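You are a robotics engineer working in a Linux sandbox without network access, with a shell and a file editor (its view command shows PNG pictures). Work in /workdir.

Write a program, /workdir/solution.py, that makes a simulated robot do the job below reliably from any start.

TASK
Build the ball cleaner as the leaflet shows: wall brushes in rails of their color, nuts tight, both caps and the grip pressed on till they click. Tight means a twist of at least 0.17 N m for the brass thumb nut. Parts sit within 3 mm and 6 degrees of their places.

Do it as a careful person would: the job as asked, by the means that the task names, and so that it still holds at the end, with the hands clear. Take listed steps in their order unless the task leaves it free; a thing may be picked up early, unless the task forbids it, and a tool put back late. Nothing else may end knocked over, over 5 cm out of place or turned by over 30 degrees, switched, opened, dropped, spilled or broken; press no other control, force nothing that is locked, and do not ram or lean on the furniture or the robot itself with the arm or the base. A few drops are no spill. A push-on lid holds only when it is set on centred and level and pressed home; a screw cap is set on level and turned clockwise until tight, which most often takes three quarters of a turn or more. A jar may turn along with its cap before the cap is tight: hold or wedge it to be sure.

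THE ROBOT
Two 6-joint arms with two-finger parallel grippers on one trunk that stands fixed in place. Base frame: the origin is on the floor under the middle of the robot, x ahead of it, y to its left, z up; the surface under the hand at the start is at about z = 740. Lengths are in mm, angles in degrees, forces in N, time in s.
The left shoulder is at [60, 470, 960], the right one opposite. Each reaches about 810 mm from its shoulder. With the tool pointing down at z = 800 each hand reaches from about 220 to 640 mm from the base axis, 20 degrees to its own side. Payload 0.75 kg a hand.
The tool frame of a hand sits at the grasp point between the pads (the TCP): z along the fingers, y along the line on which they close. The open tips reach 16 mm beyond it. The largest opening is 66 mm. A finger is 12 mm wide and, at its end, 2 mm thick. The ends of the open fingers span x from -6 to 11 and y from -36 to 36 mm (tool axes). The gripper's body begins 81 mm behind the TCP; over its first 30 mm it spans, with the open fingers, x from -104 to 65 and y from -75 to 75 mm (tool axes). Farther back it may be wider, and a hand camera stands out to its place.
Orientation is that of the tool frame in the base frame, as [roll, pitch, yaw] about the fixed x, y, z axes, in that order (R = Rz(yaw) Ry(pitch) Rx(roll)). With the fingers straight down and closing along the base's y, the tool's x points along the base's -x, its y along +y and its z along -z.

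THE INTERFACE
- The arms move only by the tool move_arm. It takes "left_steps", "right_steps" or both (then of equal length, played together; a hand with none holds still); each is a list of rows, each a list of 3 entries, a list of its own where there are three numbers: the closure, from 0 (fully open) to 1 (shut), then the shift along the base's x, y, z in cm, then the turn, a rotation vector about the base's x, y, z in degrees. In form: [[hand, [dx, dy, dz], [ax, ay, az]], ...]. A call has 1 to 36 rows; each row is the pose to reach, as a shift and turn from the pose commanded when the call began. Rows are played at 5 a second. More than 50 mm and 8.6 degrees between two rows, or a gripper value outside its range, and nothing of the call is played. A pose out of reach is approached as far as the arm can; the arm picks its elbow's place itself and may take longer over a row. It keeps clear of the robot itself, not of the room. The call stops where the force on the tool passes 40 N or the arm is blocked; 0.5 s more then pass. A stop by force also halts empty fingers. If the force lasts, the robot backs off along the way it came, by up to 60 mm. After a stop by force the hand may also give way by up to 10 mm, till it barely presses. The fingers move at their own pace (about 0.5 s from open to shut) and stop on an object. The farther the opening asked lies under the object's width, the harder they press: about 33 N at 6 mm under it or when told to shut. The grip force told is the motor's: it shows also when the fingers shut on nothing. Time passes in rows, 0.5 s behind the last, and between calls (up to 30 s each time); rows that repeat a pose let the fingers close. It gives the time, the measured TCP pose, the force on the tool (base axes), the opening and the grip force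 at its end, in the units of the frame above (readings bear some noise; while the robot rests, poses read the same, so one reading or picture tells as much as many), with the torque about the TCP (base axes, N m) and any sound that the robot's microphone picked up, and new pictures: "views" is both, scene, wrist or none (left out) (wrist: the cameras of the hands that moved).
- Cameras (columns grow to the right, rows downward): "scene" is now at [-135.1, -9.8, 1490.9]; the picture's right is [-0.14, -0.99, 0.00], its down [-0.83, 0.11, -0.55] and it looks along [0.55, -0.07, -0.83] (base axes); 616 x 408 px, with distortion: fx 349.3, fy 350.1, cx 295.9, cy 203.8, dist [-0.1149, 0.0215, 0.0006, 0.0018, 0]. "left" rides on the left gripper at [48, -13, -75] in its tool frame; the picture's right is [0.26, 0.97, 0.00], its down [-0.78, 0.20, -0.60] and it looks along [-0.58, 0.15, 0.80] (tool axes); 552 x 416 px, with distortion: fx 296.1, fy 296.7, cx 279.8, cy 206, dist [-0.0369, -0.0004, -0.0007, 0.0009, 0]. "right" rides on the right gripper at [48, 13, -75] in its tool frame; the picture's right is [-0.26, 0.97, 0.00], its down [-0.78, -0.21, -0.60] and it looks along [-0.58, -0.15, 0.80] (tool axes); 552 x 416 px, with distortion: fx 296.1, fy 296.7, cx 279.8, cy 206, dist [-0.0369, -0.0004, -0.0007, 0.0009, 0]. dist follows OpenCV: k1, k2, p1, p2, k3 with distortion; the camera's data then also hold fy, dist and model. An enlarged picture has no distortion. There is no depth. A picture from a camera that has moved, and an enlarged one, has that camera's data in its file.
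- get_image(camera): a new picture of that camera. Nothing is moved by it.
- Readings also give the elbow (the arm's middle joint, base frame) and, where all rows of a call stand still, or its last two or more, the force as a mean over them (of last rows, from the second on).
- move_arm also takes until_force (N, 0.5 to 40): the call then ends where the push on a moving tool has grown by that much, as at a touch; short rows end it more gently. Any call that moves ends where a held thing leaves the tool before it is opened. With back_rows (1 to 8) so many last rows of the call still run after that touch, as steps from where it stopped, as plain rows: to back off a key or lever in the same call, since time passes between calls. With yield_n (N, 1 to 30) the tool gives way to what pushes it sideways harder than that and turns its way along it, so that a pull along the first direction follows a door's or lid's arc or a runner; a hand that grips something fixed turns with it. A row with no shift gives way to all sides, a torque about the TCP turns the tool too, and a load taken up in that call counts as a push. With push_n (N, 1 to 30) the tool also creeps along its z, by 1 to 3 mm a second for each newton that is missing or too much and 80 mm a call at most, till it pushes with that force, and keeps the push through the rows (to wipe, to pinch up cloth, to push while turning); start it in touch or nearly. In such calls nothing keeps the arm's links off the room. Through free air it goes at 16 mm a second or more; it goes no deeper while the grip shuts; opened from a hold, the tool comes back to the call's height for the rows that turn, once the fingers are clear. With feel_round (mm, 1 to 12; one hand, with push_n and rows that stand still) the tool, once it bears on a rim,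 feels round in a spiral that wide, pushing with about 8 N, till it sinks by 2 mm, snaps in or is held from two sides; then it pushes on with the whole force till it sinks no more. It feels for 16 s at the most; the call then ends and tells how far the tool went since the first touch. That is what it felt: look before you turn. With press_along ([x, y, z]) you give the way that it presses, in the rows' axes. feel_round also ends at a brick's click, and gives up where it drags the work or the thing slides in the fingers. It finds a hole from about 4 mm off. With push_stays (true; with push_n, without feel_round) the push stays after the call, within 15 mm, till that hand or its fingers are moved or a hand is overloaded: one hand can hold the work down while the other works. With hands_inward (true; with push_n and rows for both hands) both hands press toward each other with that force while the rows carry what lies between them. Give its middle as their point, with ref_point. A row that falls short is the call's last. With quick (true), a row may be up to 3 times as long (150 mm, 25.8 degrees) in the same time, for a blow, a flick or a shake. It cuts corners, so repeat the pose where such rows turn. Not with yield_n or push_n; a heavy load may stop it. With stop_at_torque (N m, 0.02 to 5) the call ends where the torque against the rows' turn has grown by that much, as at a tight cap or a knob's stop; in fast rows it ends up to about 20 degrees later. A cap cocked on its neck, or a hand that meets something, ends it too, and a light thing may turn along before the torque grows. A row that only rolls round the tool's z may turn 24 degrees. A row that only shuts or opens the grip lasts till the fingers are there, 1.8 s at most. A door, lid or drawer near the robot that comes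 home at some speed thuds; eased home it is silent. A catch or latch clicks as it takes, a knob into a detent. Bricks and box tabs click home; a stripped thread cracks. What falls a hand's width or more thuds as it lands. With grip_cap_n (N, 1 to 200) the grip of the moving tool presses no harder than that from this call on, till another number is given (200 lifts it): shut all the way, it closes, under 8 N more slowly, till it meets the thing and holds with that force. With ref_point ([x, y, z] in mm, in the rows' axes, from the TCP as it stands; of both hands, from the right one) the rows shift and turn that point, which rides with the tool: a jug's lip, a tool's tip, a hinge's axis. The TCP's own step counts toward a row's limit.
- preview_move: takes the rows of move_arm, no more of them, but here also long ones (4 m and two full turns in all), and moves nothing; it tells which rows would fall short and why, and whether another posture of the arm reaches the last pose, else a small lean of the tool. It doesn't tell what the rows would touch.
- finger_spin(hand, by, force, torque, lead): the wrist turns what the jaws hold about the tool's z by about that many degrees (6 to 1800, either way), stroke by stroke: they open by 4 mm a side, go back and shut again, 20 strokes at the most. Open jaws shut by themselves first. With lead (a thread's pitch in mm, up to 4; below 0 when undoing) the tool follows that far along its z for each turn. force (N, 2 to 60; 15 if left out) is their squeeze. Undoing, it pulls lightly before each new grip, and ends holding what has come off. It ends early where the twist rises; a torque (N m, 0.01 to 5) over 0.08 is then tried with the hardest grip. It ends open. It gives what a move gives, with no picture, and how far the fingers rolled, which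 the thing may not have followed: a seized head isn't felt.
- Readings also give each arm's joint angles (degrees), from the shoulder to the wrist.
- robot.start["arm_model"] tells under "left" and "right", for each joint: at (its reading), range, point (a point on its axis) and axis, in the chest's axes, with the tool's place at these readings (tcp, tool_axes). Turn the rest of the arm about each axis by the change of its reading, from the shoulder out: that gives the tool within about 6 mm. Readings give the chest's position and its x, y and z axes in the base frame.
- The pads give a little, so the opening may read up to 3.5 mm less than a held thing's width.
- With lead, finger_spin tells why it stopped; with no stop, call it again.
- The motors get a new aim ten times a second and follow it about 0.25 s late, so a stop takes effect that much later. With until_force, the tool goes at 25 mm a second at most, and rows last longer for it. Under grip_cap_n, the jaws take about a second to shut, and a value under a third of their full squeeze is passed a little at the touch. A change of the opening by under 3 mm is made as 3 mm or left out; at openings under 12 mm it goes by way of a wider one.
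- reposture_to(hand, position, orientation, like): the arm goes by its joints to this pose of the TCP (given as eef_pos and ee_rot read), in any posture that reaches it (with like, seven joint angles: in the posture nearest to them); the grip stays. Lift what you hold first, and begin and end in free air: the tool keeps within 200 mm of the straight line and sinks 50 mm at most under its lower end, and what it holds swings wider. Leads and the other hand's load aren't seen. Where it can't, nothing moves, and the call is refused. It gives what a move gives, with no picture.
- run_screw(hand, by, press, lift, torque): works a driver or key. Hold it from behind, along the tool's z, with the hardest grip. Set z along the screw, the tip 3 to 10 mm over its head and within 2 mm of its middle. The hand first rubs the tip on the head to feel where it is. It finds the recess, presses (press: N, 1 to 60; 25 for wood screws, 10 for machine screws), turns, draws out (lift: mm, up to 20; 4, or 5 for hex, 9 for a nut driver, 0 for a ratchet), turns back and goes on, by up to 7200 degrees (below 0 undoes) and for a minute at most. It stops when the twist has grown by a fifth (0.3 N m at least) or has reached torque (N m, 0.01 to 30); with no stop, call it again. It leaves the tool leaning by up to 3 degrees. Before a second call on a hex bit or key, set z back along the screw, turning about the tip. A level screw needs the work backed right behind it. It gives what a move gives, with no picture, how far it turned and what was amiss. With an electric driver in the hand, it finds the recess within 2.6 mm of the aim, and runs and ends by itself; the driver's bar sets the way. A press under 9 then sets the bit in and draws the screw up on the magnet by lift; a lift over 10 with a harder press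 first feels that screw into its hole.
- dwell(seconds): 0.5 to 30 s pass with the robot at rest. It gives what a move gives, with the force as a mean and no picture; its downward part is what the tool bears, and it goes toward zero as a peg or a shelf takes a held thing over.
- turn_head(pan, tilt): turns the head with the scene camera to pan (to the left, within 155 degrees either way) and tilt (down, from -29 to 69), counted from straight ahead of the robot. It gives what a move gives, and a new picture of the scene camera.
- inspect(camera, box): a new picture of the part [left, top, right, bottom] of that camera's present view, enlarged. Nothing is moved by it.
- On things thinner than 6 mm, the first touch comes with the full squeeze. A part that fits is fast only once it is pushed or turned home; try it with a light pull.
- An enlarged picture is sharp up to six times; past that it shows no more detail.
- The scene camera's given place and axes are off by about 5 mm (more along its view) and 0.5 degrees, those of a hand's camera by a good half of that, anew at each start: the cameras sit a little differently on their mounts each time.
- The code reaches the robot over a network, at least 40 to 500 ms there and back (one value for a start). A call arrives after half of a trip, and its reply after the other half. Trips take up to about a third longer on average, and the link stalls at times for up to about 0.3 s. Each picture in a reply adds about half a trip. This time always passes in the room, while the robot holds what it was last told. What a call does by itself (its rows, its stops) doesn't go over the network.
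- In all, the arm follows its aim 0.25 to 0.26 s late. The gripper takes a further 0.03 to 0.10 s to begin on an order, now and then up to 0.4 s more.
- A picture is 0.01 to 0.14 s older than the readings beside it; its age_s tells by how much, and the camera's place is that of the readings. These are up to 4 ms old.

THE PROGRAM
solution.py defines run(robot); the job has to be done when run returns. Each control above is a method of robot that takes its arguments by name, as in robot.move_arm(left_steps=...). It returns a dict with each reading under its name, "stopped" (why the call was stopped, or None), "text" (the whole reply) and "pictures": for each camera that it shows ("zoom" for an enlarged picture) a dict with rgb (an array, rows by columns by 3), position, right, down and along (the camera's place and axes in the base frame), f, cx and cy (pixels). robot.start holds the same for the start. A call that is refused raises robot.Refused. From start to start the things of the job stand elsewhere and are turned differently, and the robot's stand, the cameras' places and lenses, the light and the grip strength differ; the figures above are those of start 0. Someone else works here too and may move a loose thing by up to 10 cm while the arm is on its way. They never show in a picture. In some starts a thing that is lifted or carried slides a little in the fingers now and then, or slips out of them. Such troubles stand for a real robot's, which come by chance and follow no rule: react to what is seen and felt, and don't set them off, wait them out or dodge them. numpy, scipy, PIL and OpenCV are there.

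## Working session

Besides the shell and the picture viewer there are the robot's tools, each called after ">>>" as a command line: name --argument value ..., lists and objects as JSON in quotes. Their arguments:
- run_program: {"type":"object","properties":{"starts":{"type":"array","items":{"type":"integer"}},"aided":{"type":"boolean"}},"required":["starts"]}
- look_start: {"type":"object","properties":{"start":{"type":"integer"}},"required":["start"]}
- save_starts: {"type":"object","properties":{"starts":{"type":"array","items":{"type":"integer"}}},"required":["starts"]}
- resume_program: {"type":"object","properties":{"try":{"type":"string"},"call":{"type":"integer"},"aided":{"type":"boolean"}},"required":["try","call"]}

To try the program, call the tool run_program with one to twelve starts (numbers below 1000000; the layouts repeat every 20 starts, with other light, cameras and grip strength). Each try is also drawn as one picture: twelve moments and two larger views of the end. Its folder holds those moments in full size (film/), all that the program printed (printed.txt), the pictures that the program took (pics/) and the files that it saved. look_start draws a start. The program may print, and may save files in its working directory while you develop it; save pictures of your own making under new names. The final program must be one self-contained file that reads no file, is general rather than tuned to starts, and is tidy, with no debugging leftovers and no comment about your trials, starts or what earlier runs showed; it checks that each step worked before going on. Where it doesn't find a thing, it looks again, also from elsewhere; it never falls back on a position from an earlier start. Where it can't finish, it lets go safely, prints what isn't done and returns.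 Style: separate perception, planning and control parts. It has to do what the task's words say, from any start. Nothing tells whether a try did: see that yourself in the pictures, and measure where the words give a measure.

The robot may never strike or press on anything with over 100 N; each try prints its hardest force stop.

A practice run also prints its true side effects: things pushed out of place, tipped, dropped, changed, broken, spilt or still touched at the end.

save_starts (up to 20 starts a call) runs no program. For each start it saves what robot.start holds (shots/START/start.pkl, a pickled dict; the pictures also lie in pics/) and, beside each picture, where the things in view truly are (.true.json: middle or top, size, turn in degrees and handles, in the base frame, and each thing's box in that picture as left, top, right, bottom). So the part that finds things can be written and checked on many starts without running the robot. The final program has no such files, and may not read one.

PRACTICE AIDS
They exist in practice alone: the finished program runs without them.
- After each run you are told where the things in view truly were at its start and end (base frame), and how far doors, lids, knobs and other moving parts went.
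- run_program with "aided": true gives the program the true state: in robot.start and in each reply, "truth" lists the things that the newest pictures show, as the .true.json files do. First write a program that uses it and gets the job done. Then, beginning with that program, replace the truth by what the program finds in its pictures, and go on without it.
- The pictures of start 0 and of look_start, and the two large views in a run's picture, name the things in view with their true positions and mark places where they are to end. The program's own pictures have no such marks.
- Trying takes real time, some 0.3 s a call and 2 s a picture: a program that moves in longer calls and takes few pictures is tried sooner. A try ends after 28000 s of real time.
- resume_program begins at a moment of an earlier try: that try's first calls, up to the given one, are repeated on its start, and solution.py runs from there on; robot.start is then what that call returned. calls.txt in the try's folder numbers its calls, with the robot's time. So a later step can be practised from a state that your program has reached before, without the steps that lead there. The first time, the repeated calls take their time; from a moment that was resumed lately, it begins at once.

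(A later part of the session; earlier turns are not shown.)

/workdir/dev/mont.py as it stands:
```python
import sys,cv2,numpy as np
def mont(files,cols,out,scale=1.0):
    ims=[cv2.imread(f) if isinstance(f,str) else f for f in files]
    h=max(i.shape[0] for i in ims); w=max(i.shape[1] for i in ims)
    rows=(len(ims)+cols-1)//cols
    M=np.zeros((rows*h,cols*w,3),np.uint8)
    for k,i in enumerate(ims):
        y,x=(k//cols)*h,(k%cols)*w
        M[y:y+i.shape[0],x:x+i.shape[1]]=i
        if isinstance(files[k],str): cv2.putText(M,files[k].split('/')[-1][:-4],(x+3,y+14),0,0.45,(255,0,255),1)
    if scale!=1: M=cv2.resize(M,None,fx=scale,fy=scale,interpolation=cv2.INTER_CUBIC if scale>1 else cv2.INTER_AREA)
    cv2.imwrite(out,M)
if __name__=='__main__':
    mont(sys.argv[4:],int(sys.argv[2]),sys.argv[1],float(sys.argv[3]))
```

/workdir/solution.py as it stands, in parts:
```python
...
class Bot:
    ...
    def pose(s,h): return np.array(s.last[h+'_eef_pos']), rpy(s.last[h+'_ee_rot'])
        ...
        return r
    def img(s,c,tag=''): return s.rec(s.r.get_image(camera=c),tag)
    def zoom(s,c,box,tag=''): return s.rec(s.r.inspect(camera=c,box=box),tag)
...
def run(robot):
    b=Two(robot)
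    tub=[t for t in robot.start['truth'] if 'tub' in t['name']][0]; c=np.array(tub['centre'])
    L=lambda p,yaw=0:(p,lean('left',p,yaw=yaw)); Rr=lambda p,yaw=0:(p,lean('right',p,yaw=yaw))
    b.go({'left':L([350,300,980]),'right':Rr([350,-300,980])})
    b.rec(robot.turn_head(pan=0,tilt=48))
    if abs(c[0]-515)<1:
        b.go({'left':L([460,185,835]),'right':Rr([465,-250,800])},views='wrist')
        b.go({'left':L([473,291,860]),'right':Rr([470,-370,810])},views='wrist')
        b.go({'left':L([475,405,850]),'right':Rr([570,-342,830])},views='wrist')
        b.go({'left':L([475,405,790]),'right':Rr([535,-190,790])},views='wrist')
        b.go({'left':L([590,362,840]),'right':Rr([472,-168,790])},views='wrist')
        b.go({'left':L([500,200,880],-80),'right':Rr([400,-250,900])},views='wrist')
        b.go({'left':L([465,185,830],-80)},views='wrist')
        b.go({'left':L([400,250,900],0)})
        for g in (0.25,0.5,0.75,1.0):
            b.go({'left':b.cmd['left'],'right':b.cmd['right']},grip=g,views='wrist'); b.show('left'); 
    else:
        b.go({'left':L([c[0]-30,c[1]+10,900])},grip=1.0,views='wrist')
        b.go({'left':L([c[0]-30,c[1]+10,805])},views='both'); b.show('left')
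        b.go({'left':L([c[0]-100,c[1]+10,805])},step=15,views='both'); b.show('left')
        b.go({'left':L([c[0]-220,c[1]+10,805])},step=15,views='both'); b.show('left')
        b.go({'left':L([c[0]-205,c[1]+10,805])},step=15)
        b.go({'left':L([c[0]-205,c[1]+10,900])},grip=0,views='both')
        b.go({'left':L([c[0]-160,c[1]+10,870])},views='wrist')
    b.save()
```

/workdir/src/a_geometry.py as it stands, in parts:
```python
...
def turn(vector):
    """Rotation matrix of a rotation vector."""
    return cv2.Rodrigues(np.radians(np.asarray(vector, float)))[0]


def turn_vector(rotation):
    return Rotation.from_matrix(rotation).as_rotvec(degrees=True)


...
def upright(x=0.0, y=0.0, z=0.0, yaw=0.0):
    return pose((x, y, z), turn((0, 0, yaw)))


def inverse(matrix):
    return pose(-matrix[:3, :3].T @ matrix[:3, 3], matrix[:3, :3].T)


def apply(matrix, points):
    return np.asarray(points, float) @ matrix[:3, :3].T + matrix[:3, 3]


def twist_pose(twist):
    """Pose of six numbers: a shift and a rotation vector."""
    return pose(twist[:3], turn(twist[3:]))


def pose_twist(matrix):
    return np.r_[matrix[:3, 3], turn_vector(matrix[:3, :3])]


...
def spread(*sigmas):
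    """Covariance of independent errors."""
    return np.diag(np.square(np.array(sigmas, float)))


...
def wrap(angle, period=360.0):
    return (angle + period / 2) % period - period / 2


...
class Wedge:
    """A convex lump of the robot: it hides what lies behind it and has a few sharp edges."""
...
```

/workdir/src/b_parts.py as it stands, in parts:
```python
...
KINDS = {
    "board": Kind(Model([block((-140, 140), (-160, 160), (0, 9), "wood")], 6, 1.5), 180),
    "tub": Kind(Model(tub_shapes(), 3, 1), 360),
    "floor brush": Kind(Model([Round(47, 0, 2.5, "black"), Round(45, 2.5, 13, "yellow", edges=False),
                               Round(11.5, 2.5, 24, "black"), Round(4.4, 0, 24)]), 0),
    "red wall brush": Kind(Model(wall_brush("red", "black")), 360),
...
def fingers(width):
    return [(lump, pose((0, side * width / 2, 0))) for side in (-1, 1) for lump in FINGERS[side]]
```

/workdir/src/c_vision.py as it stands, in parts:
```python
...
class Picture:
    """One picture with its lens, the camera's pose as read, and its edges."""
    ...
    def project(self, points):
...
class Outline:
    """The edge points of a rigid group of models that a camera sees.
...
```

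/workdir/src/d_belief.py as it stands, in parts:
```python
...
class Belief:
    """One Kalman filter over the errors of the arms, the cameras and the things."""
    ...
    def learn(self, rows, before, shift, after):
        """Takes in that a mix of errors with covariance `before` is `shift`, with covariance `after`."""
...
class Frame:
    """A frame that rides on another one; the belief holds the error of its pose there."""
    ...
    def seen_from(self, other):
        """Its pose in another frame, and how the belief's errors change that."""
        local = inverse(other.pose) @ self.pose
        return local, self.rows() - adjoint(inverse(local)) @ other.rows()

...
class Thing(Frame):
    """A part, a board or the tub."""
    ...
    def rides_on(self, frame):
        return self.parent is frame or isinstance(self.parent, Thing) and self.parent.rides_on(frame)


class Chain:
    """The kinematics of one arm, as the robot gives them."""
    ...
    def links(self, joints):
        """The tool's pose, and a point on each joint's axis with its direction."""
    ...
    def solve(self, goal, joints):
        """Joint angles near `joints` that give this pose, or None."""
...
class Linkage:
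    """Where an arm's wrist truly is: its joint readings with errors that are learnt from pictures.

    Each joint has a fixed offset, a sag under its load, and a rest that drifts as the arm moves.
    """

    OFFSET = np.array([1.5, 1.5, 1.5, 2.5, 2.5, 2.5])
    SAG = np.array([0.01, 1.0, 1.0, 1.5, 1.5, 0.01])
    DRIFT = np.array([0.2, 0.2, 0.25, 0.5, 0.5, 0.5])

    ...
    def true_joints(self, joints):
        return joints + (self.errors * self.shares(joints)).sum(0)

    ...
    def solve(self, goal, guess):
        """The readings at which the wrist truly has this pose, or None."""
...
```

```bash
cd /workdir; cat > src/f_control.py <<'EOF'
# =============================================================================
# Control: moving two soft arms
# =============================================================================

OPEN = 66.0


class Halt(Exception):
    """Something cannot be done; the text says what."""


class Arm:
    """One arm: its readings, its estimated tool and camera, and the aim that its motors hold.

    A joint rests anywhere within its friction band of the aim, so the aim has to lead it by that much.
    """

    BAND = np.array([0.25, 0.75, 0.5, 0.2, 0.15, 0.3])
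    STIFFNESS = np.array([1.1, 1.65, 1.85, 0.5, 0.5, 0.5])
    REACH = 588.0

    def __init__(self, side, start, belief):
        self.side, self.sign = side, 1 if side == "left" else -1
        chest = pose(start["chest position"], np.transpose(start["chest axes"]))
        self.chain = Chain(start["arm_model"][side], chest)
        self.shoulder = self.chain.points[1]
        self.linkage = Linkage(belief, self.chain, self.chain.rest)
        self.read(start)
        self.tool = Frame(belief, self.linkage, np.eye(4), spread(1.5, 1.5, 2, 0.5, 0.5, 0.5))
        mount = inverse(self.reading) @ Picture(start["pictures"][side]).read
        self.camera = Frame(belief, self.tool, mount, spread(3, 3, 3, 0.4, 0.4, 0.4))
        self.aim, self.opening = self.joints, self.width

    def read(self, reply):
        def value(name):
            return np.array(reply[f"{self.side}_{name}"], float)

        self.reading = pose(value("eef_pos"), Rotation.from_euler("xyz", value("ee_rot"), True).as_matrix())
        self.force, self.torque = value("force"), value("torque")
        self.width, self.squeeze = float(value("grip_width")), float(value("gripper_force"))
        rounded_joints = value("joint angles")[Chain.JOINTS]
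        joints = self.chain.solve(self.reading, rounded_joints)
        self.joints = rounded_joints if joints is None else joints
        self.linkage.read(self.joints)

    def tool_at(self, joints):
        return self.chain.links(self.linkage.true_joints(joints))[0] @ self.tool.local

    def stretch(self, goal):
        """How far the wrist is from the shoulder with the tool at this pose."""
        return np.linalg.norm(apply(goal, (0, 0, -200)) - self.shoulder)

    def posture(self, goal, near=None):
        """Joint readings that put the tool truly at this pose, or None."""
        if near is None:
            away = goal[:3, 3] - self.shoulder
            swing = -np.degrees(np.arctan2(away[1], away[0]))
            facing = np.degrees(np.arctan2(-goal[0, 1], goal[1, 1]))
            near = np.array([swing, 35, 90, 0, 55, wrap(facing + swing)])
        joints = self.linkage.solve(goal @ inverse(self.tool.local), near)
        low, high = self.chain.limits.T
        return joints if joints is not None and np.all((joints > low + 1) & (joints < high - 1)) else None

    def line(self, goal, start=None):
        """Postures along a straight way of the tool, from a posture to a pose."""
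        way = [self.joints if start is None else start]
        first = self.tool_at(way[0])
        twist = pose_twist(inverse(first) @ goal)
        count = int(max(np.linalg.norm(twist[:3]) / 12, np.linalg.norm(twist[3:]) / 8)) + 1
        for share in np.arange(1, count + 1) / count:
            way.append(self.posture(first @ twist_pose(share * twist), way[-1]))
            if way[-1] is None:
                raise Halt(f"the {self.side} arm cannot reach {goal[:3, 3].round()}")
        return way

    def effort(self, way, speed):
        """How many rows each stretch of a way needs at a speed in mm for each row."""
        tools = [self.chain.links(joints)[0] for joints in way]
        steps = np.array([pose_twist(inverse(a) @ b) for a, b in zip(tools, tools[1:])])
        return np.maximum(np.linalg.norm(steps[:, :3], axis=1) / speed,
                          np.linalg.norm(steps[:, 3:], axis=1) / min(7.0, speed / 2.5)) + 1e-6

    def paced(self, way, speed):
        """One posture for each row, starting and ending gently."""
        rows = np.r_[0, np.cumsum(self.effort(way, speed))]
        count = int(np.ceil(rows[-1] + 1.5))
        paces = np.minimum(1, np.minimum(np.arange(count) + 1, np.arange(count)[::-1] + 0.5) / 2)
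        marks = np.cumsum(paces) / paces.sum() * rows[-1]
        return np.column_stack([np.interp(marks, rows, column) for column in np.transpose(way)])

    def leading(self, postures):
        """The aims that draw the joints through these postures against their friction."""
        aims, lead, resting = [], np.zeros(6), self.joints
        for joints in postures:
            moving = np.abs(joints - resting) > 0.03
            lead = np.where(moving, np.sign(joints - resting) * self.BAND, lead)
            resting = np.where(moving, joints, resting)
            aims.append(joints + lead)
        return aims

    def rows(self, aims):
        """The aims as rows of move_arm."""
        start = self.chain.links(self.aim)[0]
        tools = [self.chain.links(aim)[0] for aim in aims]
        return [[float(np.clip(1 - self.opening / OPEN, 0, 1)), ((tool - start)[:3, 3] / 10).tolist(),
                 turn_vector(tool[:3, :3] @ start[:3, :3].T).tolist()] for tool in tools]

    def lumps(self):
        """The arm and the hand as lumps that can hide things, with their poses."""
        points = self.chain.links(self.joints)[1]
        cube = np.array(np.meshgrid(*[(-1, 1)] * 3)).reshape(3, -1).T
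        limbs = [(Wedge(np.vstack([points[a] + 38 * cube, points[b] + 38 * cube])), np.eye(4))
                 for a, b in ((1, 2), (2, 4))]
        return limbs + [(lump, self.tool.pose) for lump in PALM]


class Body:
    """The robot's controls; every reply updates both arms."""

    def __init__(self, robot, belief):
        self.robot = robot
        self.left, self.right = self.arms = [Arm(side, robot.start, belief) for side in ("left", "right")]
        self.heard = ""

    def call(self, control, **arguments):
        reply = getattr(self.robot, control)(**arguments)
        if "left_eef_pos" in reply:
            for arm in self.arms:
                arm.read(reply)
        self.heard += " ".join(line for line in reply["text"].splitlines() if "sound" in line)
        return reply

    def play(self, tracks, **options):
        """Plays a list of aims for each arm; returns the last reply."""
        length = max(len(aims) for aims in tracks.values())
        tracks = {arm: list(aims) + [aims[-1]] * (length - len(aims)) for arm, aims in tracks.items()}
        first = 0
        while True:
            last = min(length, first + 36)
            while any(np.abs(aims[last - 1] - arm.aim)[[0, 5]].sum() > 160 for arm, aims in tracks.items()):
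                last -= 1
            steps = {f"{arm.side}_steps": arm.rows(aims[first:last]) for arm, aims in tracks.items()}
            reply = self.call("move_arm", **steps, **options)
            for arm, aims in tracks.items():
                arm.aim = arm.joints if reply["stopped"] else aims[last - 1]
            if reply["stopped"] or last == length:
                return reply
            first = last

    def follow(self, ways, speed=32, free=True, **options):
        """Draws the arms along ways of postures; after a free move each joint trails its aim by its band."""
        tracks = {arm: arm.leading(arm.paced(way, speed)) for arm, way in ways.items()}
        before = {arm: arm.joints for arm in ways}
        reply = self.play(tracks, **options)
        if free and not reply["stopped"]:
            for arm, way in ways.items():
                lead = tracks[arm][-1] - way[-1]
                slid = (np.abs(arm.joints - before[arm]) > 0.15) & (np.abs(lead) > 0.01)
                slack = np.where(slid, lead, np.clip(arm.aim - arm.joints, -arm.BAND, arm.BAND))
                arm.aim = arm.joints + slack
        return reply

    def grip(self, openings, **options):
        """Opens or shuts hands that stand still."""
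        for arm, opening in openings.items():
            arm.opening = opening
        return self.play({arm: [arm.aim] * 3 for arm in openings}, **options)


EOF
cat >> src/b_parts.py <<'EOF'
def box(xs, ys, zs):
    return Wedge([(x, y, z) for x in xs for y in ys for z in zs])


PALM = [box((-104, 65), (-40, 40), (-81, -150)), box((-35, 35), (-75, 75), (-75, -125)),
        box((-40, 40), (-40, 40), (-125, -235))]
DOWN = pose(rotation=np.diag([-1.0, 1.0, -1.0]))
PINCH = np.array([3.0, 0.0, 11.0])


def hand_pose(spot, yaw=0.0, lean=0.0):
    """The tool's pose with the fingers' pinch at a spot; it leans toward its camera."""
    return upright(*spot, yaw) @ pose(rotation=turn((0, -lean, 0))) @ DOWN @ pose(-PINCH)


EOF
cat > src/e_scene.py <<'EOF'
# =============================================================================
# Perception: finding and following the things in pictures
# =============================================================================

Shot = namedtuple("Shot", "picture camera")
TABLE_HEIGHT = 740.0


def standing(shift, yaw):
    """Covariance of a thing that stands flat."""
    return spread(shift, shift, 0.15, 0.08, 0.08, yaw)


class Scene:
    """The things on the table and the three cameras that see them."""

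    def __init__(self, body, belief):
        self.body, self.belief = body, belief
        self.table = Frame(belief, None, upright(z=TABLE_HEIGHT), spread(0.01, 0.01, 2, 0.01, 0.01, 0.01))
        self.head = Frame(belief, None, np.eye(4), np.eye(6))
        self.overview = None
        self.things = []

    def add(self, name, parent, local, cov):
        self.things.append(Thing(self.belief, name, parent, local, cov))
        return self.things[-1]

    def named(self, name):
        return [thing for thing in self.things if thing.name == name]

    def turn_head(self, pan, tilt):
        self.overview = Picture(self.body.call("turn_head", pan=pan, tilt=tilt)["pictures"]["scene"])
        self.head.put(None, self.overview.read, spread(5, 5, 8, 0.5, 0.5, 0.5))

    def hand_shot(self, arm):
        reply = self.body.call("get_image", camera=arm.side)
        return Shot(Picture(reply["pictures"][arm.side]), arm.camera)

    def zoom(self, points, margin=15):
        """An enlarged scene picture that shows some points."""
        spots = apply(inverse(self.head.pose), points)
        pixels, size = self.overview.project(spots), self.overview.size
        half = np.ptp(pixels, axis=0) / 2 + margin * self.overview.focal / spots[:, 2].mean()
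        half = size / 2 * np.clip(np.max(2 * half / size), 1 / 7, 1)
        middle = np.clip((pixels.min(0) + pixels.max(0)) / 2, half, size - half)
        box = np.r_[middle - half, middle + half].round().astype(int).tolist()
        return Shot(Picture(self.body.call("inspect", camera="scene", box=box)["pictures"]["zoom"]), self.head)

    def blockers(self, shot, seen=()):
        """All that can hide the things `seen`, in the camera's frame."""
        lumps = [(thing.model, thing.pose) for thing in self.things if thing not in seen and thing.name != "board"]
        for arm in self.body.arms:
            lumps += [(lump, arm.tool.pose @ at) for lump, at in fingers(arm.width)]
            lumps += [] if shot.camera is arm.camera else arm.lumps()
        to_camera = inverse(shot.camera.pose)
        return [(lump, to_camera @ at) for lump, at in lumps]

    def match(self, shot, frame, members, blockers, least):
        """Fits models that ride on a frame to a picture and learns from it; returns the fit."""
        prior, rows = frame.seen_from(shot.camera)
        low = np.min([apply(at, model.points).min(0) for model, at in members if len(model.points)], axis=0)
        high = np.max([apply(at, model.points).max(0) for model, at in members if len(model.points)], axis=0)
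        sight = np.r_[(low + high) / 2 - inverse(prior)[:3, 3], 0, 0, 0]
        sight *= 0.001 + 0.15 / np.linalg.norm(high - low)
        cov = rows @ self.belief.cov @ rows.T + spread(0.1, 0.1, 0.1, 0.1, 0.1, 0.1) + np.outer(sight, sight)
        found = fit(shot.picture, members, prior, cov, blockers)
        if found.share >= least:
            self.belief.learn(rows, cov, pose_twist(inverse(prior) @ found.pose), found.cov)
        return found

    def measure(self, shot, thing, alone=False, least=0.3):
        """Measures a thing, by default with all that rides on it; tells whether it was there."""
        group = [thing] + [other for other in self.things if other.rides_on(thing) and not alone]
        members = [(member.model, inverse(thing.pose) @ member.pose) for member in group]
        return self.match(shot, thing, members, self.blockers(shot, group), least).share >= least

    def calibrate(self, arm, picture):
        """Finds how a hand's camera sits, from its view of its own fingers."""
        return self.match(Shot(picture, arm.camera), arm.tool, fingers(arm.width), (), 0.5).share >= 0.5


EOF
cat > dev/harness.py <<'EOF'
# ---- development harness ----
import pickle, os, sys, time as _time, json, traceback
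np.set_printoptions(precision=2, suppress=True, linewidth=170)
LOG = []
class Recorder:
    def __init__(s, robot):
        s._r = robot; s.start = robot.start; s.Refused = robot.Refused; s.n = 0; s.time = robot.start.get('time'); s.truth = robot.start.get('truth')
    def __getattr__(s, name):
        def f(**kw):
            r = getattr(s._r, name)(**kw); s.n += 1; s.time = r.get('time', s.time); s.truth = r.get('truth', s.truth)
            LOG.append(dict(n=s.n, name=name, args=kw, reply={k: ({c: {a: b for a, b in p.items() if a != 'rgb'} for c, p in v.items()} if k == 'pictures' else v) for k, v in r.items()}))
            extra = [l for l in r['text'].splitlines() if not l.startswith(('time', 'left_', 'right_', 'chest', 'head', 'left joints', 'right joints'))]
            if name not in ('inspect', 'get_image', 'turn_head') and (extra or r['stopped']): say('   >>', name, r['stopped'], ' | '.join(extra)[:400])
            return r
        return f
REC = None
_out = []
def say(*a):
    _out.append(f"[{REC.n} {REC.time}] " + ' '.join(str(x) for x in a))
def overlay(pic, members, T, bl, col, im=None, scale=2):
    if im is None: im = cv2.resize(np.ascontiguousarray(pic.rgb[:, :, ::-1]), None, fx=scale, fy=scale, interpolation=cv2.INTER_CUBIC)
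    o = Outline(pic, members, T, bl, limit=1500)
    if len(o):
        for u, v in pic.project(apply(T, o.points)):
            cv2.circle(im, (int(((u + .5) * scale - .5) * 4), int(((v + .5) * scale - .5) * 4)), 4, col, -1, cv2.LINE_AA, 2)
    return im
_match = Scene.match
_ims = {}
FITS = []
def match(self, shot, frame, members, blockers, least):
    prior = frame.seen_from(shot.camera)[0]
    f = _match(self, shot, frame, members, blockers, least)
    name = getattr(frame, 'name', 'fingers'); cam = 'scene' if shot.camera is self.head else [a.side for a in self.body.arms if a.camera is shot.camera][0]
    tw = pose_twist(inverse(prior) @ f.pose)
    say(f"  fit {cam} {name}{'+' if len(members) > 1 else ''} share {f.share:.2f} n {f.count} twist {tw.round(1)} sd {np.sqrt(np.diag(f.cov)).round(1)}", '' if f.share >= least else 'REJECTED')
    key = f"{REC.n:03d}_{cam}"
    im = overlay(shot.picture, members, f.pose, blockers, ((255, 0, 255) if len(members) > 1 else (0, 255, 255)) if f.share >= least else (0, 0, 255), _ims.get(key))
    _ims.clear(); _ims[key] = im
    cv2.imwrite(f"o_{key}.jpg", im, [cv2.IMWRITE_JPEG_QUALITY, 88])
    FITS.append(dict(n=REC.n, cam=cam, name=name, pose=f.pose, cov=f.cov, share=f.share, joints={a.side: a.joints for a in self.body.arms}, aim={a.side: a.aim for a in self.body.arms}, width={a.side: a.width for a in self.body.arms}, world=frame.pose, campose=shot.camera.pose, group=len(members)))
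    return f
Scene.match = match
def truth_pose(t):
    yaw = t['yaw'] + 90; c = np.array(t['centre'], float); n = t['name']
    name = {'ball cleaner tub': 'tub', 'round floor brush': 'floor brush', 'paddle rotor': 'rotor', 'teal bushing': 'bushing', 'ball cleaner lid': 'lid', 'crank arm': 'crank', 'brass thumb nut': 'nut', 'green port cap': 'port cap', 'black shaft cap': 'shaft cap', 'red crank grip': 'grip'}.get(n, n)
    if 'grip' in n: name = 'grip'
    if name not in KINDS: return None, None
    m = KINDS[name].model; mid = (m.low + m.high) / 2
    if name == 'rotor': mid = np.array([-10.2, 0, 44])
    T = upright(0, 0, 0, yaw); T[:3, 3] = c - apply(T, mid)
    return name, T
def dev_run(robot, main):
    global REC
    REC = Recorder(robot)
    try: main(REC)
    except BaseException as e:
        say('EXC', traceback.format_exc()[-1500:]); print(traceback.format_exc()[-600:])
    finally:
        pickle.dump(dict(log=LOG, fits=FITS, start={k: v for k, v in robot.start.items() if k != 'pictures'}), open('log.pkl', 'wb'))
        open('say.txt', 'w').write('\n'.join(_out) + '\n')
EOF
cat > build.sh <<'EOF'
#!/bin/bash
# build.sh [dev script]: concatenates the sources into solution.py
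cd /workdir
if [ -n "$1" ]; then cat src/*.py dev/harness.py "$@" > solution.py; else cat src/*.py > solution.py; fi
python3 -m py_compile solution.py
EOF
chmod +x build.sh
cat > dev/x1.py <<'EOF'
def main(robot):
    belief = Belief(); body = Body(robot, belief); scene = Scene(body, belief)
    for arm in body.arms: scene.calibrate(arm, Picture(robot.start['pictures'][arm.side]))
    ways = {arm: [arm.joints, arm.posture(hand_pose((330, arm.sign * 560, 980), 0))] for arm in body.arms}
    body.follow({a: list(np.linspace(w[0], w[1], 12)) for a, w in ways.items()})
    for a, w in ways.items(): say(a.side, a.joints - w[1])
    scene.turn_head(0, 46)
    for y in (300, 10, -280):
        scene.zoom(np.array([[x, y + d, z] for x in (420, 720) for d in (-170, 170) for z in (740, 800)], float))
    body.call('get_image', camera='left')
    say(LOG[-1]['reply'].keys())
def run(robot): dev_run(robot, main)
EOF
./build.sh dev/x1.py
```

```text
(no output)
```

>>> run_program --starts '[0,1,2,3,4,5,6,7]'

```text
start 0: the program ran to its end; ended at 8 s after 6 calls; force stops 0; side effects: none; picture: runs/007_start0/film.png
truly, at the start (base frame, mm): ball cleaner tub middle [515.0, 11.0, 791.0], turned -94.0 degrees; round floor brush middle [605.0, 362.0, 761.0], turned -90.0 degrees; red wall brush middle [460.0, 185.0, 779.0], turned -90.0 degrees; red wall brush middle [600.0, 185.0, 779.0], turned -90.0 degrees; blue wall brush middle [530.0, 185.0, 779.0], turned -90.0 degrees; blue wall brush middle [670.0, 185.0, 779.0], turned -90.0 degrees; paddle rotor middle [473.0, 291.0, 793.0], turned -30.0 degrees; seal ring middle [615.0, 362.0, 763.0], turned -90.0 degrees; teal bushing middle [472.0, 405.0, 758.0], turned -90.0 degrees; ball cleaner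 lid middle [615.0, -342.0, 769.0], turned -90.0 degrees; crank arm middle [465.0, -275.0, 767.0], turned -90.0 degrees; brass thumb nut middle [675.0, -155.0, 757.0], turned -90.0 degrees; brass thumb nut middle [610.0, -155.0, 757.0], turned -90.0 degrees; brass thumb nut middle [545.0, -155.0, 757.0], turned -90.0 degrees; green port cap middle [472.0, -168.0, 755.0], turned -90.0 degrees; black shaft cap middle [530.0, -218.0, 757.0], turned -90.0 degrees
truly, at the end (base frame, mm): ball cleaner tub middle [515.0, 11.0, 791.0], turned -94.0 degrees; round floor brush middle [605.0, 362.0, 761.0], turned -90.0 degrees; red wall brush middle [460.0, 185.0, 779.0], turned -90.0 degrees; red wall brush middle [600.0, 185.0, 779.0], turned -90.0 degrees; blue wall brush middle [530.0, 185.0, 779.0], turned -90.0 degrees; blue wall brush middle [670.0, 185.0, 779.0], turned -90.0 degrees; paddle rotor middle [473.0, 291.0, 793.0], turned -30.0 degrees; seal ring middle [615.0, 362.0, 763.0], turned -90.0 degrees; teal bushing middle [472.0, 405.0, 758.0], turned -90.0 degrees; ball cleaner lid middle [615.0, -342.0, 769.0], turned -90.0 degrees; crank arm middle [465.0, -275.0, 767.0], turned -90.0 degrees; brass thumb nut middle [675.0, -155.0, 757.0], turned -90.0 degrees; brass thumb nut middle [610.0, -155.0, 757.0], turned -90.0 degrees; brass thumb nut middle [545.0, -155.0, 757.0], turned -90.0 degrees; green port cap middle [472.0, -168.0, 755.0], turned -90.0 degrees; black shaft cap middle [530.0, -218.0, 757.0], turned -90.0 degrees

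start 1: the program ran to its end; ended at 8 s after 6 calls; force stops 0; side effects: none; picture: runs/007_start1/film.png
truly, at the start (base frame, mm): ball cleaner tub middle [493.0, 20.0, 791.0], turned -96.0 degrees; round floor brush middle [605.0, 362.0, 761.0], turned -90.0 degrees; red wall brush middle [460.0, 185.0, 779.0], turned -90.0 degrees; red wall brush middle [600.0, 185.0, 779.0], turned -90.0 degrees; blue wall brush middle [530.0, 185.0, 779.0], turned -90.0 degrees; blue wall brush middle [670.0, 185.0, 779.0], turned -90.0 degrees; paddle rotor middle [473.0, 291.0, 793.0], turned -30.0 degrees; seal ring middle [615.0, 362.0, 763.0], turned -90.0 degrees; teal bushing middle [472.0, 405.0, 758.0], turned -90.0 degrees; ball cleaner lid middle [615.0, -342.0, 769.0], turned -90.0 degrees; crank arm middle [465.0, -275.0, 767.0], turned -90.0 degrees; brass thumb nut middle [675.0, -155.0, 757.0], turned -90.0 degrees; brass thumb nut middle [610.0, -155.0, 757.0], turned -90.0 degrees; brass thumb nut middle [545.0, -155.0, 757.0], turned -90.0 degrees; green port cap middle [472.0, -168.0, 755.0], turned -90.0 degrees; black shaft cap middle [530.0, -218.0, 757.0], turned -90.0 degrees
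truly, at the end (base frame, mm): ball cleaner tub middle [493.0, 20.0, 791.0], turned -96.0 degrees; round floor brush middle [605.0, 362.0, 761.0], turned -90.0 degrees; red wall brush middle [460.0, 185.0, 779.0], turned -90.0 degrees; red wall brush middle [600.0, 185.0, 779.0], turned -90.0 degrees; blue wall brush middle [530.0, 185.0, 779.0], turned -90.0 degrees; blue wall brush middle [670.0, 185.0, 779.0], turned -90.0 degrees; paddle rotor middle [473.0, 291.0, 793.0], turned -30.0 degrees; seal ring middle [615.0, 362.0, 763.0], turned -90.0 degrees; teal bushing middle [472.0, 405.0, 758.0], turned -90.0 degrees; ball cleaner lid middle [615.0, -342.0, 769.0], turned -90.0 degrees; crank arm middle [465.0, -275.0, 767.0], turned -90.0 degrees; brass thumb nut middle [675.0, -155.0, 757.0], turned -90.0 degrees; brass thumb nut middle [610.0, -155.0, 757.0], turned -90.0 degrees; brass thumb nut middle [545.0, -155.0, 757.0], turned -90.0 degrees; green port cap middle [472.0, -168.0, 755.0], turned -90.0 degrees; black shaft cap middle [530.0, -218.0, 757.0], turned -90.0 degrees

start 2: the program ran to its end; ended at 6 s after 6 calls; force stops 0; side effects: none; picture: runs/007_start2/film.png
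truly, at the start (base frame, mm): ball cleaner tub middle [500.0, -2.0, 791.0], turned -90.0 degrees; round floor brush middle [589.0, 373.0, 761.0], turned -89.0 degrees; red wall brush middle [448.0, 192.0, 779.0], turned -89.0 degrees; red wall brush middle [588.0, 196.0, 779.0], turned -89.0 degrees; blue wall brush middle [518.0, 194.0, 779.0], turned -89.0 degrees; blue wall brush middle [658.0, 198.0, 779.0], turned -89.0 degrees; paddle rotor middle [459.0, 299.0, 793.0], turned -29.0 degrees; seal ring middle [599.0, 373.0, 763.0], turned -89.0 degrees; teal bushing middle [455.0, 412.0, 758.0], turned -89.0 degrees; ball cleaner lid middle [615.0, -342.0, 769.0], turned -90.0 degrees; crank arm middle [465.0, -275.0, 767.0], turned -90.0 degrees; brass thumb nut middle [675.0, -155.0, 757.0], turned -90.0 degrees; brass thumb nut middle [610.0, -155.0, 757.0], turned -90.0 degrees; brass thumb nut middle [545.0, -155.0, 757.0], turned -90.0 degrees; green port cap middle [472.0, -168.0, 755.0], turned -90.0 degrees; black shaft cap middle [530.0, -218.0, 757.0], turned -90.0 degrees
truly, at the end (base frame, mm): ball cleaner tub middle [500.0, -2.0, 791.0], turned -90.0 degrees; round floor brush middle [589.0, 373.0, 761.0], turned -89.0 degrees; red wall brush middle [448.0, 192.0, 779.0], turned -89.0 degrees; red wall brush middle [588.0, 196.0, 779.0], turned -89.0 degrees; blue wall brush middle [518.0, 194.0, 779.0], turned -89.0 degrees; blue wall brush middle [658.0, 198.0, 779.0], turned -89.0 degrees; paddle rotor middle [459.0, 299.0, 793.0], turned -29.0 degrees; seal ring middle [599.0, 373.0, 763.0], turned -89.0 degrees; teal bushing middle [455.0, 412.0, 758.0], turned -89.0 degrees; ball cleaner lid middle [615.0, -342.0, 769.0], turned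 -90.0 degrees; crank arm middle [465.0, -275.0, 767.0], turned -90.0 degrees; brass thumb nut middle [675.0, -155.0, 757.0], turned -90.0 degrees; brass thumb nut middle [610.0, -155.0, 757.0], turned -90.0 degrees; brass thumb nut middle [545.0, -155.0, 757.0], turned -90.0 degrees; green port cap middle [472.0, -168.0, 755.0], turned -90.0 degrees; black shaft cap middle [530.0, -218.0, 757.0], turned -90.0 degrees

start 3: the program ran to its end; ended at 6 s after 6 calls; force stops 0; side effects: none; picture: runs/007_start3/film.png
truly, at the start (base frame, mm): ball cleaner tub middle [478.0, 12.0, 791.0], turned -92.0 degrees; round floor brush middle [602.0, 363.0, 761.0], turned -90.0 degrees; red wall brush middle [458.0, 186.0, 779.0], turned -90.0 degrees; red wall brush middle [598.0, 186.0, 779.0], turned -90.0 degrees; blue wall brush middle [528.0, 186.0, 779.0], turned -90.0 degrees; blue wall brush middle [668.0, 186.0, 779.0], turned -90.0 degrees; paddle rotor middle [471.0, 292.0, 793.0], turned -30.0 degrees; seal ring middle [613.0, 363.0, 763.0], turned -90.0 degrees; teal bushing middle [469.0, 406.0, 758.0], turned -90.0 degrees; ball cleaner lid middle [615.0, -342.0, 769.0], turned -90.0 degrees; crank arm middle [465.0, -275.0, 767.0], turned -90.0 degrees; brass thumb nut middle [675.0, -155.0, 757.0], turned -90.0 degrees; brass thumb nut middle [610.0, -155.0, 757.0], turned -90.0 degrees; brass thumb nut middle [545.0, -155.0, 757.0], turned -90.0 degrees; green port cap middle [472.0, -168.0, 755.0], turned -90.0 degrees; black shaft cap middle [530.0, -218.0, 757.0], turned -90.0 degrees
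truly, at the end (base frame, mm): ball cleaner tub middle [478.0, 12.0, 791.0], turned -92.0 degrees; round floor brush middle [602.0, 363.0, 761.0], turned -90.0 degrees; red wall brush middle [458.0, 186.0, 779.0], turned -90.0 degrees; red wall brush middle [598.0, 186.0, 779.0], turned -90.0 degrees; blue wall brush middle [528.0, 186.0, 779.0], turned -90.0 degrees; blue wall brush middle [668.0, 186.0, 779.0], turned -90.0 degrees; paddle rotor middle [471.0, 292.0, 793.0], turned -30.0 degrees; seal ring middle [613.0, 363.0, 763.0], turned -90.0 degrees; teal bushing middle [469.0, 406.0, 758.0], turned -90.0 degrees; ball cleaner lid middle [615.0, -342.0, 769.0], turned -90.0 degrees; crank arm middle [465.0, -275.0, 767.0], turned -90.0 degrees; brass thumb nut middle [675.0, -155.0, 757.0], turned -90.0 degrees; brass thumb nut middle [610.0, -155.0, 757.0], turned -90.0 degrees; brass thumb nut middle [545.0, -155.0, 757.0], turned -90.0 degrees; green port cap middle [472.0, -168.0, 755.0], turned -90.0 degrees; black shaft cap middle [530.0, -218.0, 757.0], turned -90.0 degrees

start 4: the program ran to its end; ended at 7 s after 6 calls; force stops 0; side effects: none; picture: runs/007_start4/film.png
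truly, at the start (base frame, mm): ball cleaner tub middle [488.0, -1.0, 791.0], turned -93.0 degrees; round floor brush middle [598.0, 347.0, 761.0], turned -91.0 degrees; red wall brush middle [451.0, 172.0, 779.0], turned -91.0 degrees; red wall brush middle [591.0, 170.0, 779.0], turned -91.0 degrees; blue wall brush middle [521.0, 171.0, 779.0], turned -91.0 degrees; blue wall brush middle [661.0, 170.0, 779.0], turned -91.0 degrees; paddle rotor middle [465.0, 278.0, 793.0], turned -31.0 degrees; seal ring middle [608.0, 347.0, 763.0], turned -91.0 degrees; teal bushing middle [465.0, 392.0, 758.0], turned -91.0 degrees; ball cleaner lid middle [615.0, -342.0, 769.0], turned -90.0 degrees; crank arm middle [465.0, -274.0, 767.0], turned -90.0 degrees; brass thumb nut middle [675.0, -155.0, 757.0], turned -90.0 degrees; brass thumb nut middle [610.0, -155.0, 757.0], turned -90.0 degrees; brass thumb nut middle [545.0, -155.0, 757.0], turned -90.0 degrees; green port cap middle [472.0, -168.0, 755.0], turned -90.0 degrees; black shaft cap middle [530.0, -218.0, 757.0], turned -90.0 degrees
truly, at the end (base frame, mm): ball cleaner tub middle [488.0, -1.0, 791.0], turned -93.0 degrees; round floor brush middle [598.0, 347.0, 761.0], turned -91.0 degrees; red wall brush middle [451.0, 172.0, 779.0], turned -91.0 degrees; red wall brush middle [591.0, 170.0, 779.0], turned -91.0 degrees; blue wall brush middle [521.0, 171.0, 779.0], turned -91.0 degrees; blue wall brush middle [661.0, 170.0, 779.0], turned -91.0 degrees; paddle rotor middle [465.0, 278.0, 793.0], turned -31.0 degrees; seal ring middle [608.0, 347.0, 763.0], turned -91.0 degrees; teal bushing middle [465.0, 392.0, 758.0], turned -91.0 degrees; ball cleaner lid middle [615.0, -342.0, 769.0], turned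 -90.0 degrees; crank arm middle [465.0, -274.0, 767.0], turned -90.0 degrees; brass thumb nut middle [675.0, -155.0, 757.0], turned -90.0 degrees; brass thumb nut middle [610.0, -155.0, 757.0], turned -90.0 degrees; brass thumb nut middle [545.0, -155.0, 757.0], turned -90.0 degrees; green port cap middle [472.0, -168.0, 755.0], turned -90.0 degrees; black shaft cap middle [530.0, -218.0, 757.0], turned -90.0 degrees

start 5: the program ran to its end; ended at 6 s after 6 calls; force stops 0; side effects: none; picture: runs/007_start5/film.png
truly, at the start (base frame, mm): ball cleaner tub middle [509.0, -1.0, 791.0], turned -93.0 degrees; round floor brush middle [605.0, 362.0, 761.0], turned -90.0 degrees; red wall brush middle [460.0, 185.0, 779.0], turned -90.0 degrees; red wall brush middle [600.0, 185.0, 779.0], turned -90.0 degrees; blue wall brush middle [530.0, 185.0, 779.0], turned -90.0 degrees; blue wall brush middle [670.0, 185.0, 779.0], turned -90.0 degrees; paddle rotor middle [473.0, 291.0, 793.0], turned -30.0 degrees; seal ring middle [615.0, 362.0, 763.0], turned -90.0 degrees; teal bushing middle [472.0, 405.0, 758.0], turned -90.0 degrees; ball cleaner lid middle [615.0, -342.0, 769.0], turned -90.0 degrees; crank arm middle [465.0, -275.0, 767.0], turned -90.0 degrees; brass thumb nut middle [675.0, -155.0, 757.0], turned -90.0 degrees; brass thumb nut middle [610.0, -155.0, 757.0], turned -90.0 degrees; brass thumb nut middle [545.0, -155.0, 757.0], turned -90.0 degrees; green port cap middle [472.0, -168.0, 755.0], turned -90.0 degrees; black shaft cap middle [530.0, -218.0, 757.0], turned -90.0 degrees
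truly, at the end (base frame, mm): ball cleaner tub middle [509.0, -1.0, 791.0], turned -93.0 degrees; round floor brush middle [605.0, 362.0, 761.0], turned -90.0 degrees; red wall brush middle [460.0, 185.0, 779.0], turned -90.0 degrees; red wall brush middle [600.0, 185.0, 779.0], turned -90.0 degrees; blue wall brush middle [530.0, 185.0, 779.0], turned -90.0 degrees; blue wall brush middle [670.0, 185.0, 779.0], turned -90.0 degrees; paddle rotor middle [473.0, 291.0, 793.0], turned -30.0 degrees; seal ring middle [615.0, 362.0, 763.0], turned -90.0 degrees; teal bushing middle [472.0, 405.0, 758.0], turned -90.0 degrees; ball cleaner lid middle [615.0, -342.0, 769.0], turned -90.0 degrees; crank arm middle [465.0, -275.0, 767.0], turned -90.0 degrees; brass thumb nut middle [675.0, -155.0, 757.0], turned -90.0 degrees; brass thumb nut middle [610.0, -155.0, 757.0], turned -90.0 degrees; brass thumb nut middle [545.0, -155.0, 757.0], turned -90.0 degrees; green port cap middle [472.0, -168.0, 755.0], turned -90.0 degrees; black shaft cap middle [530.0, -218.0, 757.0], turned -90.0 degrees

start 6: the program ran to its end; ended at 7 s after 6 calls; force stops 0; side effects: none; picture: runs/007_start6/film.png
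truly, at the start (base frame, mm): ball cleaner tub middle [519.0, 9.0, 791.0], turned -90.0 degrees; round floor brush middle [605.0, 362.0, 761.0], turned -90.0 degrees; red wall brush middle [460.0, 185.0, 779.0], turned -90.0 degrees; red wall brush middle [600.0, 185.0, 779.0], turned -90.0 degrees; blue wall brush middle [530.0, 185.0, 779.0], turned -90.0 degrees; blue wall brush middle [670.0, 185.0, 779.0], turned -90.0 degrees; paddle rotor middle [473.0, 291.0, 793.0], turned -30.0 degrees; seal ring middle [615.0, 362.0, 763.0], turned -90.0 degrees; teal bushing middle [472.0, 405.0, 758.0], turned -90.0 degrees; ball cleaner lid middle [615.0, -342.0, 769.0], turned -90.0 degrees; crank arm middle [465.0, -275.0, 767.0], turned -90.0 degrees; brass thumb nut middle [675.0, -155.0, 757.0], turned -90.0 degrees; brass thumb nut middle [610.0, -155.0, 757.0], turned -90.0 degrees; brass thumb nut middle [545.0, -155.0, 757.0], turned -90.0 degrees; green port cap middle [472.0, -168.0, 755.0], turned -90.0 degrees; black shaft cap middle [530.0, -218.0, 757.0], turned -90.0 degrees
truly, at the end (base frame, mm): ball cleaner tub middle [519.0, 9.0, 791.0], turned -90.0 degrees; round floor brush middle [605.0, 362.0, 761.0], turned -90.0 degrees; red wall brush middle [460.0, 185.0, 779.0], turned -90.0 degrees; red wall brush middle [600.0, 185.0, 779.0], turned -90.0 degrees; blue wall brush middle [530.0, 185.0, 779.0], turned -90.0 degrees; blue wall brush middle [670.0, 185.0, 779.0], turned -90.0 degrees; paddle rotor middle [473.0, 291.0, 793.0], turned -30.0 degrees; seal ring middle [615.0, 362.0, 763.0], turned -90.0 degrees; teal bushing middle [472.0, 405.0, 758.0], turned -90.0 degrees; ball cleaner lid middle [615.0, -342.0, 769.0], turned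 -90.0 degrees; crank arm middle [465.0, -275.0, 767.0], turned -90.0 degrees; brass thumb nut middle [675.0, -155.0, 757.0], turned -90.0 degrees; brass thumb nut middle [610.0, -155.0, 757.0], turned -90.0 degrees; brass thumb nut middle [545.0, -155.0, 757.0], turned -90.0 degrees; green port cap middle [472.0, -168.0, 755.0], turned -90.0 degrees; black shaft cap middle [530.0, -218.0, 757.0], turned -90.0 degrees

start 7: the program ran to its end; ended at 7 s after 6 calls; force stops 0; side effects: none; picture: runs/007_start7/film.png
truly, at the start (base frame, mm): ball cleaner tub middle [519.0, 3.0, 791.0], turned -82.0 degrees; round floor brush middle [605.0, 362.0, 761.0], turned -90.0 degrees; red wall brush middle [460.0, 185.0, 779.0], turned -90.0 degrees; red wall brush middle [600.0, 185.0, 779.0], turned -90.0 degrees; blue wall brush middle [530.0, 185.0, 779.0], turned -90.0 degrees; blue wall brush middle [670.0, 185.0, 779.0], turned -90.0 degrees; paddle rotor middle [473.0, 291.0, 793.0], turned -30.0 degrees; seal ring middle [615.0, 362.0, 763.0], turned -90.0 degrees; teal bushing middle [472.0, 405.0, 758.0], turned -90.0 degrees; ball cleaner lid middle [615.0, -342.0, 769.0], turned -90.0 degrees; crank arm middle [465.0, -275.0, 767.0], turned -90.0 degrees; brass thumb nut middle [675.0, -155.0, 757.0], turned -90.0 degrees; brass thumb nut middle [610.0, -155.0, 757.0], turned -90.0 degrees; brass thumb nut middle [545.0, -155.0, 757.0], turned -90.0 degrees; green port cap middle [472.0, -168.0, 755.0], turned -90.0 degrees; black shaft cap middle [530.0, -218.0, 757.0], turned -90.0 degrees
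truly, at the end (base frame, mm): ball cleaner tub middle [519.0, 3.0, 791.0], turned -82.0 degrees; round floor brush middle [605.0, 362.0, 761.0], turned -90.0 degrees; red wall brush middle [460.0, 185.0, 779.0], turned -90.0 degrees; red wall brush middle [600.0, 185.0, 779.0], turned -90.0 degrees; blue wall brush middle [530.0, 185.0, 779.0], turned -90.0 degrees; blue wall brush middle [670.0, 185.0, 779.0], turned -90.0 degrees; paddle rotor middle [473.0, 291.0, 793.0], turned -30.0 degrees; seal ring middle [615.0, 362.0, 763.0], turned -90.0 degrees; teal bushing middle [472.0, 405.0, 758.0], turned -90.0 degrees; ball cleaner lid middle [615.0, -342.0, 769.0], turned -90.0 degrees; crank arm middle [465.0, -275.0, 767.0], turned -90.0 degrees; brass thumb nut middle [675.0, -155.0, 757.0], turned -90.0 degrees; brass thumb nut middle [610.0, -155.0, 757.0], turned -90.0 degrees; brass thumb nut middle [545.0, -155.0, 757.0], turned -90.0 degrees; green port cap middle [472.0, -168.0, 755.0], turned -90.0 degrees; black shaft cap middle [530.0, -218.0, 757.0], turned -90.0 degrees
```

```bash
cd /workdir; cat runs/007_start0/say.txt runs/007_start3/say.txt; ls runs/007_start0 runs/007_start0/pics; python3 dev/mont.py /tmp/a.png 4 0.62 $(for s in 0 1 2 3 4 5 6 7; do echo runs/007_start$s/pics/003_zoom.png runs/007_start$s/pics/005_zoom.png; done)
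```

```text
[0 0.0]   fit left fingers+ share 0.90 n 130 twist [-2.3 -3.1 -1.1 -0.   0.2  0.7] sd [0.1 0.1 0.2 0.2 0.1 0.1] 
[0 0.0]   fit right fingers+ share 0.96 n 130 twist [-2.   2.6  3.1  0.   0.2 -0.2] sd [0.1 0.1 0.2 0.2 0.1 0.1] 
[1 4.3] left [-0.51 -0.14 -0.86  0.94  1.42 -1.12]
[1 4.3] right [-0.7  -0.49 -0.39  0.84  1.28 -0.99]
[6 5.8] dict_keys(['stopped', 'text', 'taken', 'pictures'])
[0 0.0]   fit left fingers+ share 0.93 n 130 twist [ 2.4 -2.2 -3.3  0.1  0.3  0.2] sd [0.1 0.1 0.1 0.2 0.1 0.1] 
[0 0.0]   fit right fingers+ share 0.94 n 130 twist [-0.1  1.  -0.8  0.1  0.1 -0.4] sd [0.1 0.1 0.2 0.2 0.1 0.1] 
[1 3.8] left [-0.06  0.13 -1.5   1.07  1.72 -0.3 ]
[1 3.8] right [-0.81 -0.55 -0.3   0.84  1.24 -1.  ]
[6 5.0] dict_keys(['stopped', 'text', 'taken', 'pictures'])
runs/007_start0:
calls.txt
film
film.png
log.pkl
o_000_left.jpg
o_000_right.jpg
pics
printed.txt
say.txt
solution.py

runs/007_start0/pics:
000_left.json
000_left.png
000_right.json
000_right.png
000_scene.json
000_scene.png
002_scene.json
002_scene.png
003_zoom.json
003_zoom.png
004_zoom.json
004_zoom.png
005_zoom.json
005_zoom.png
006_left.json
006_left.png
```

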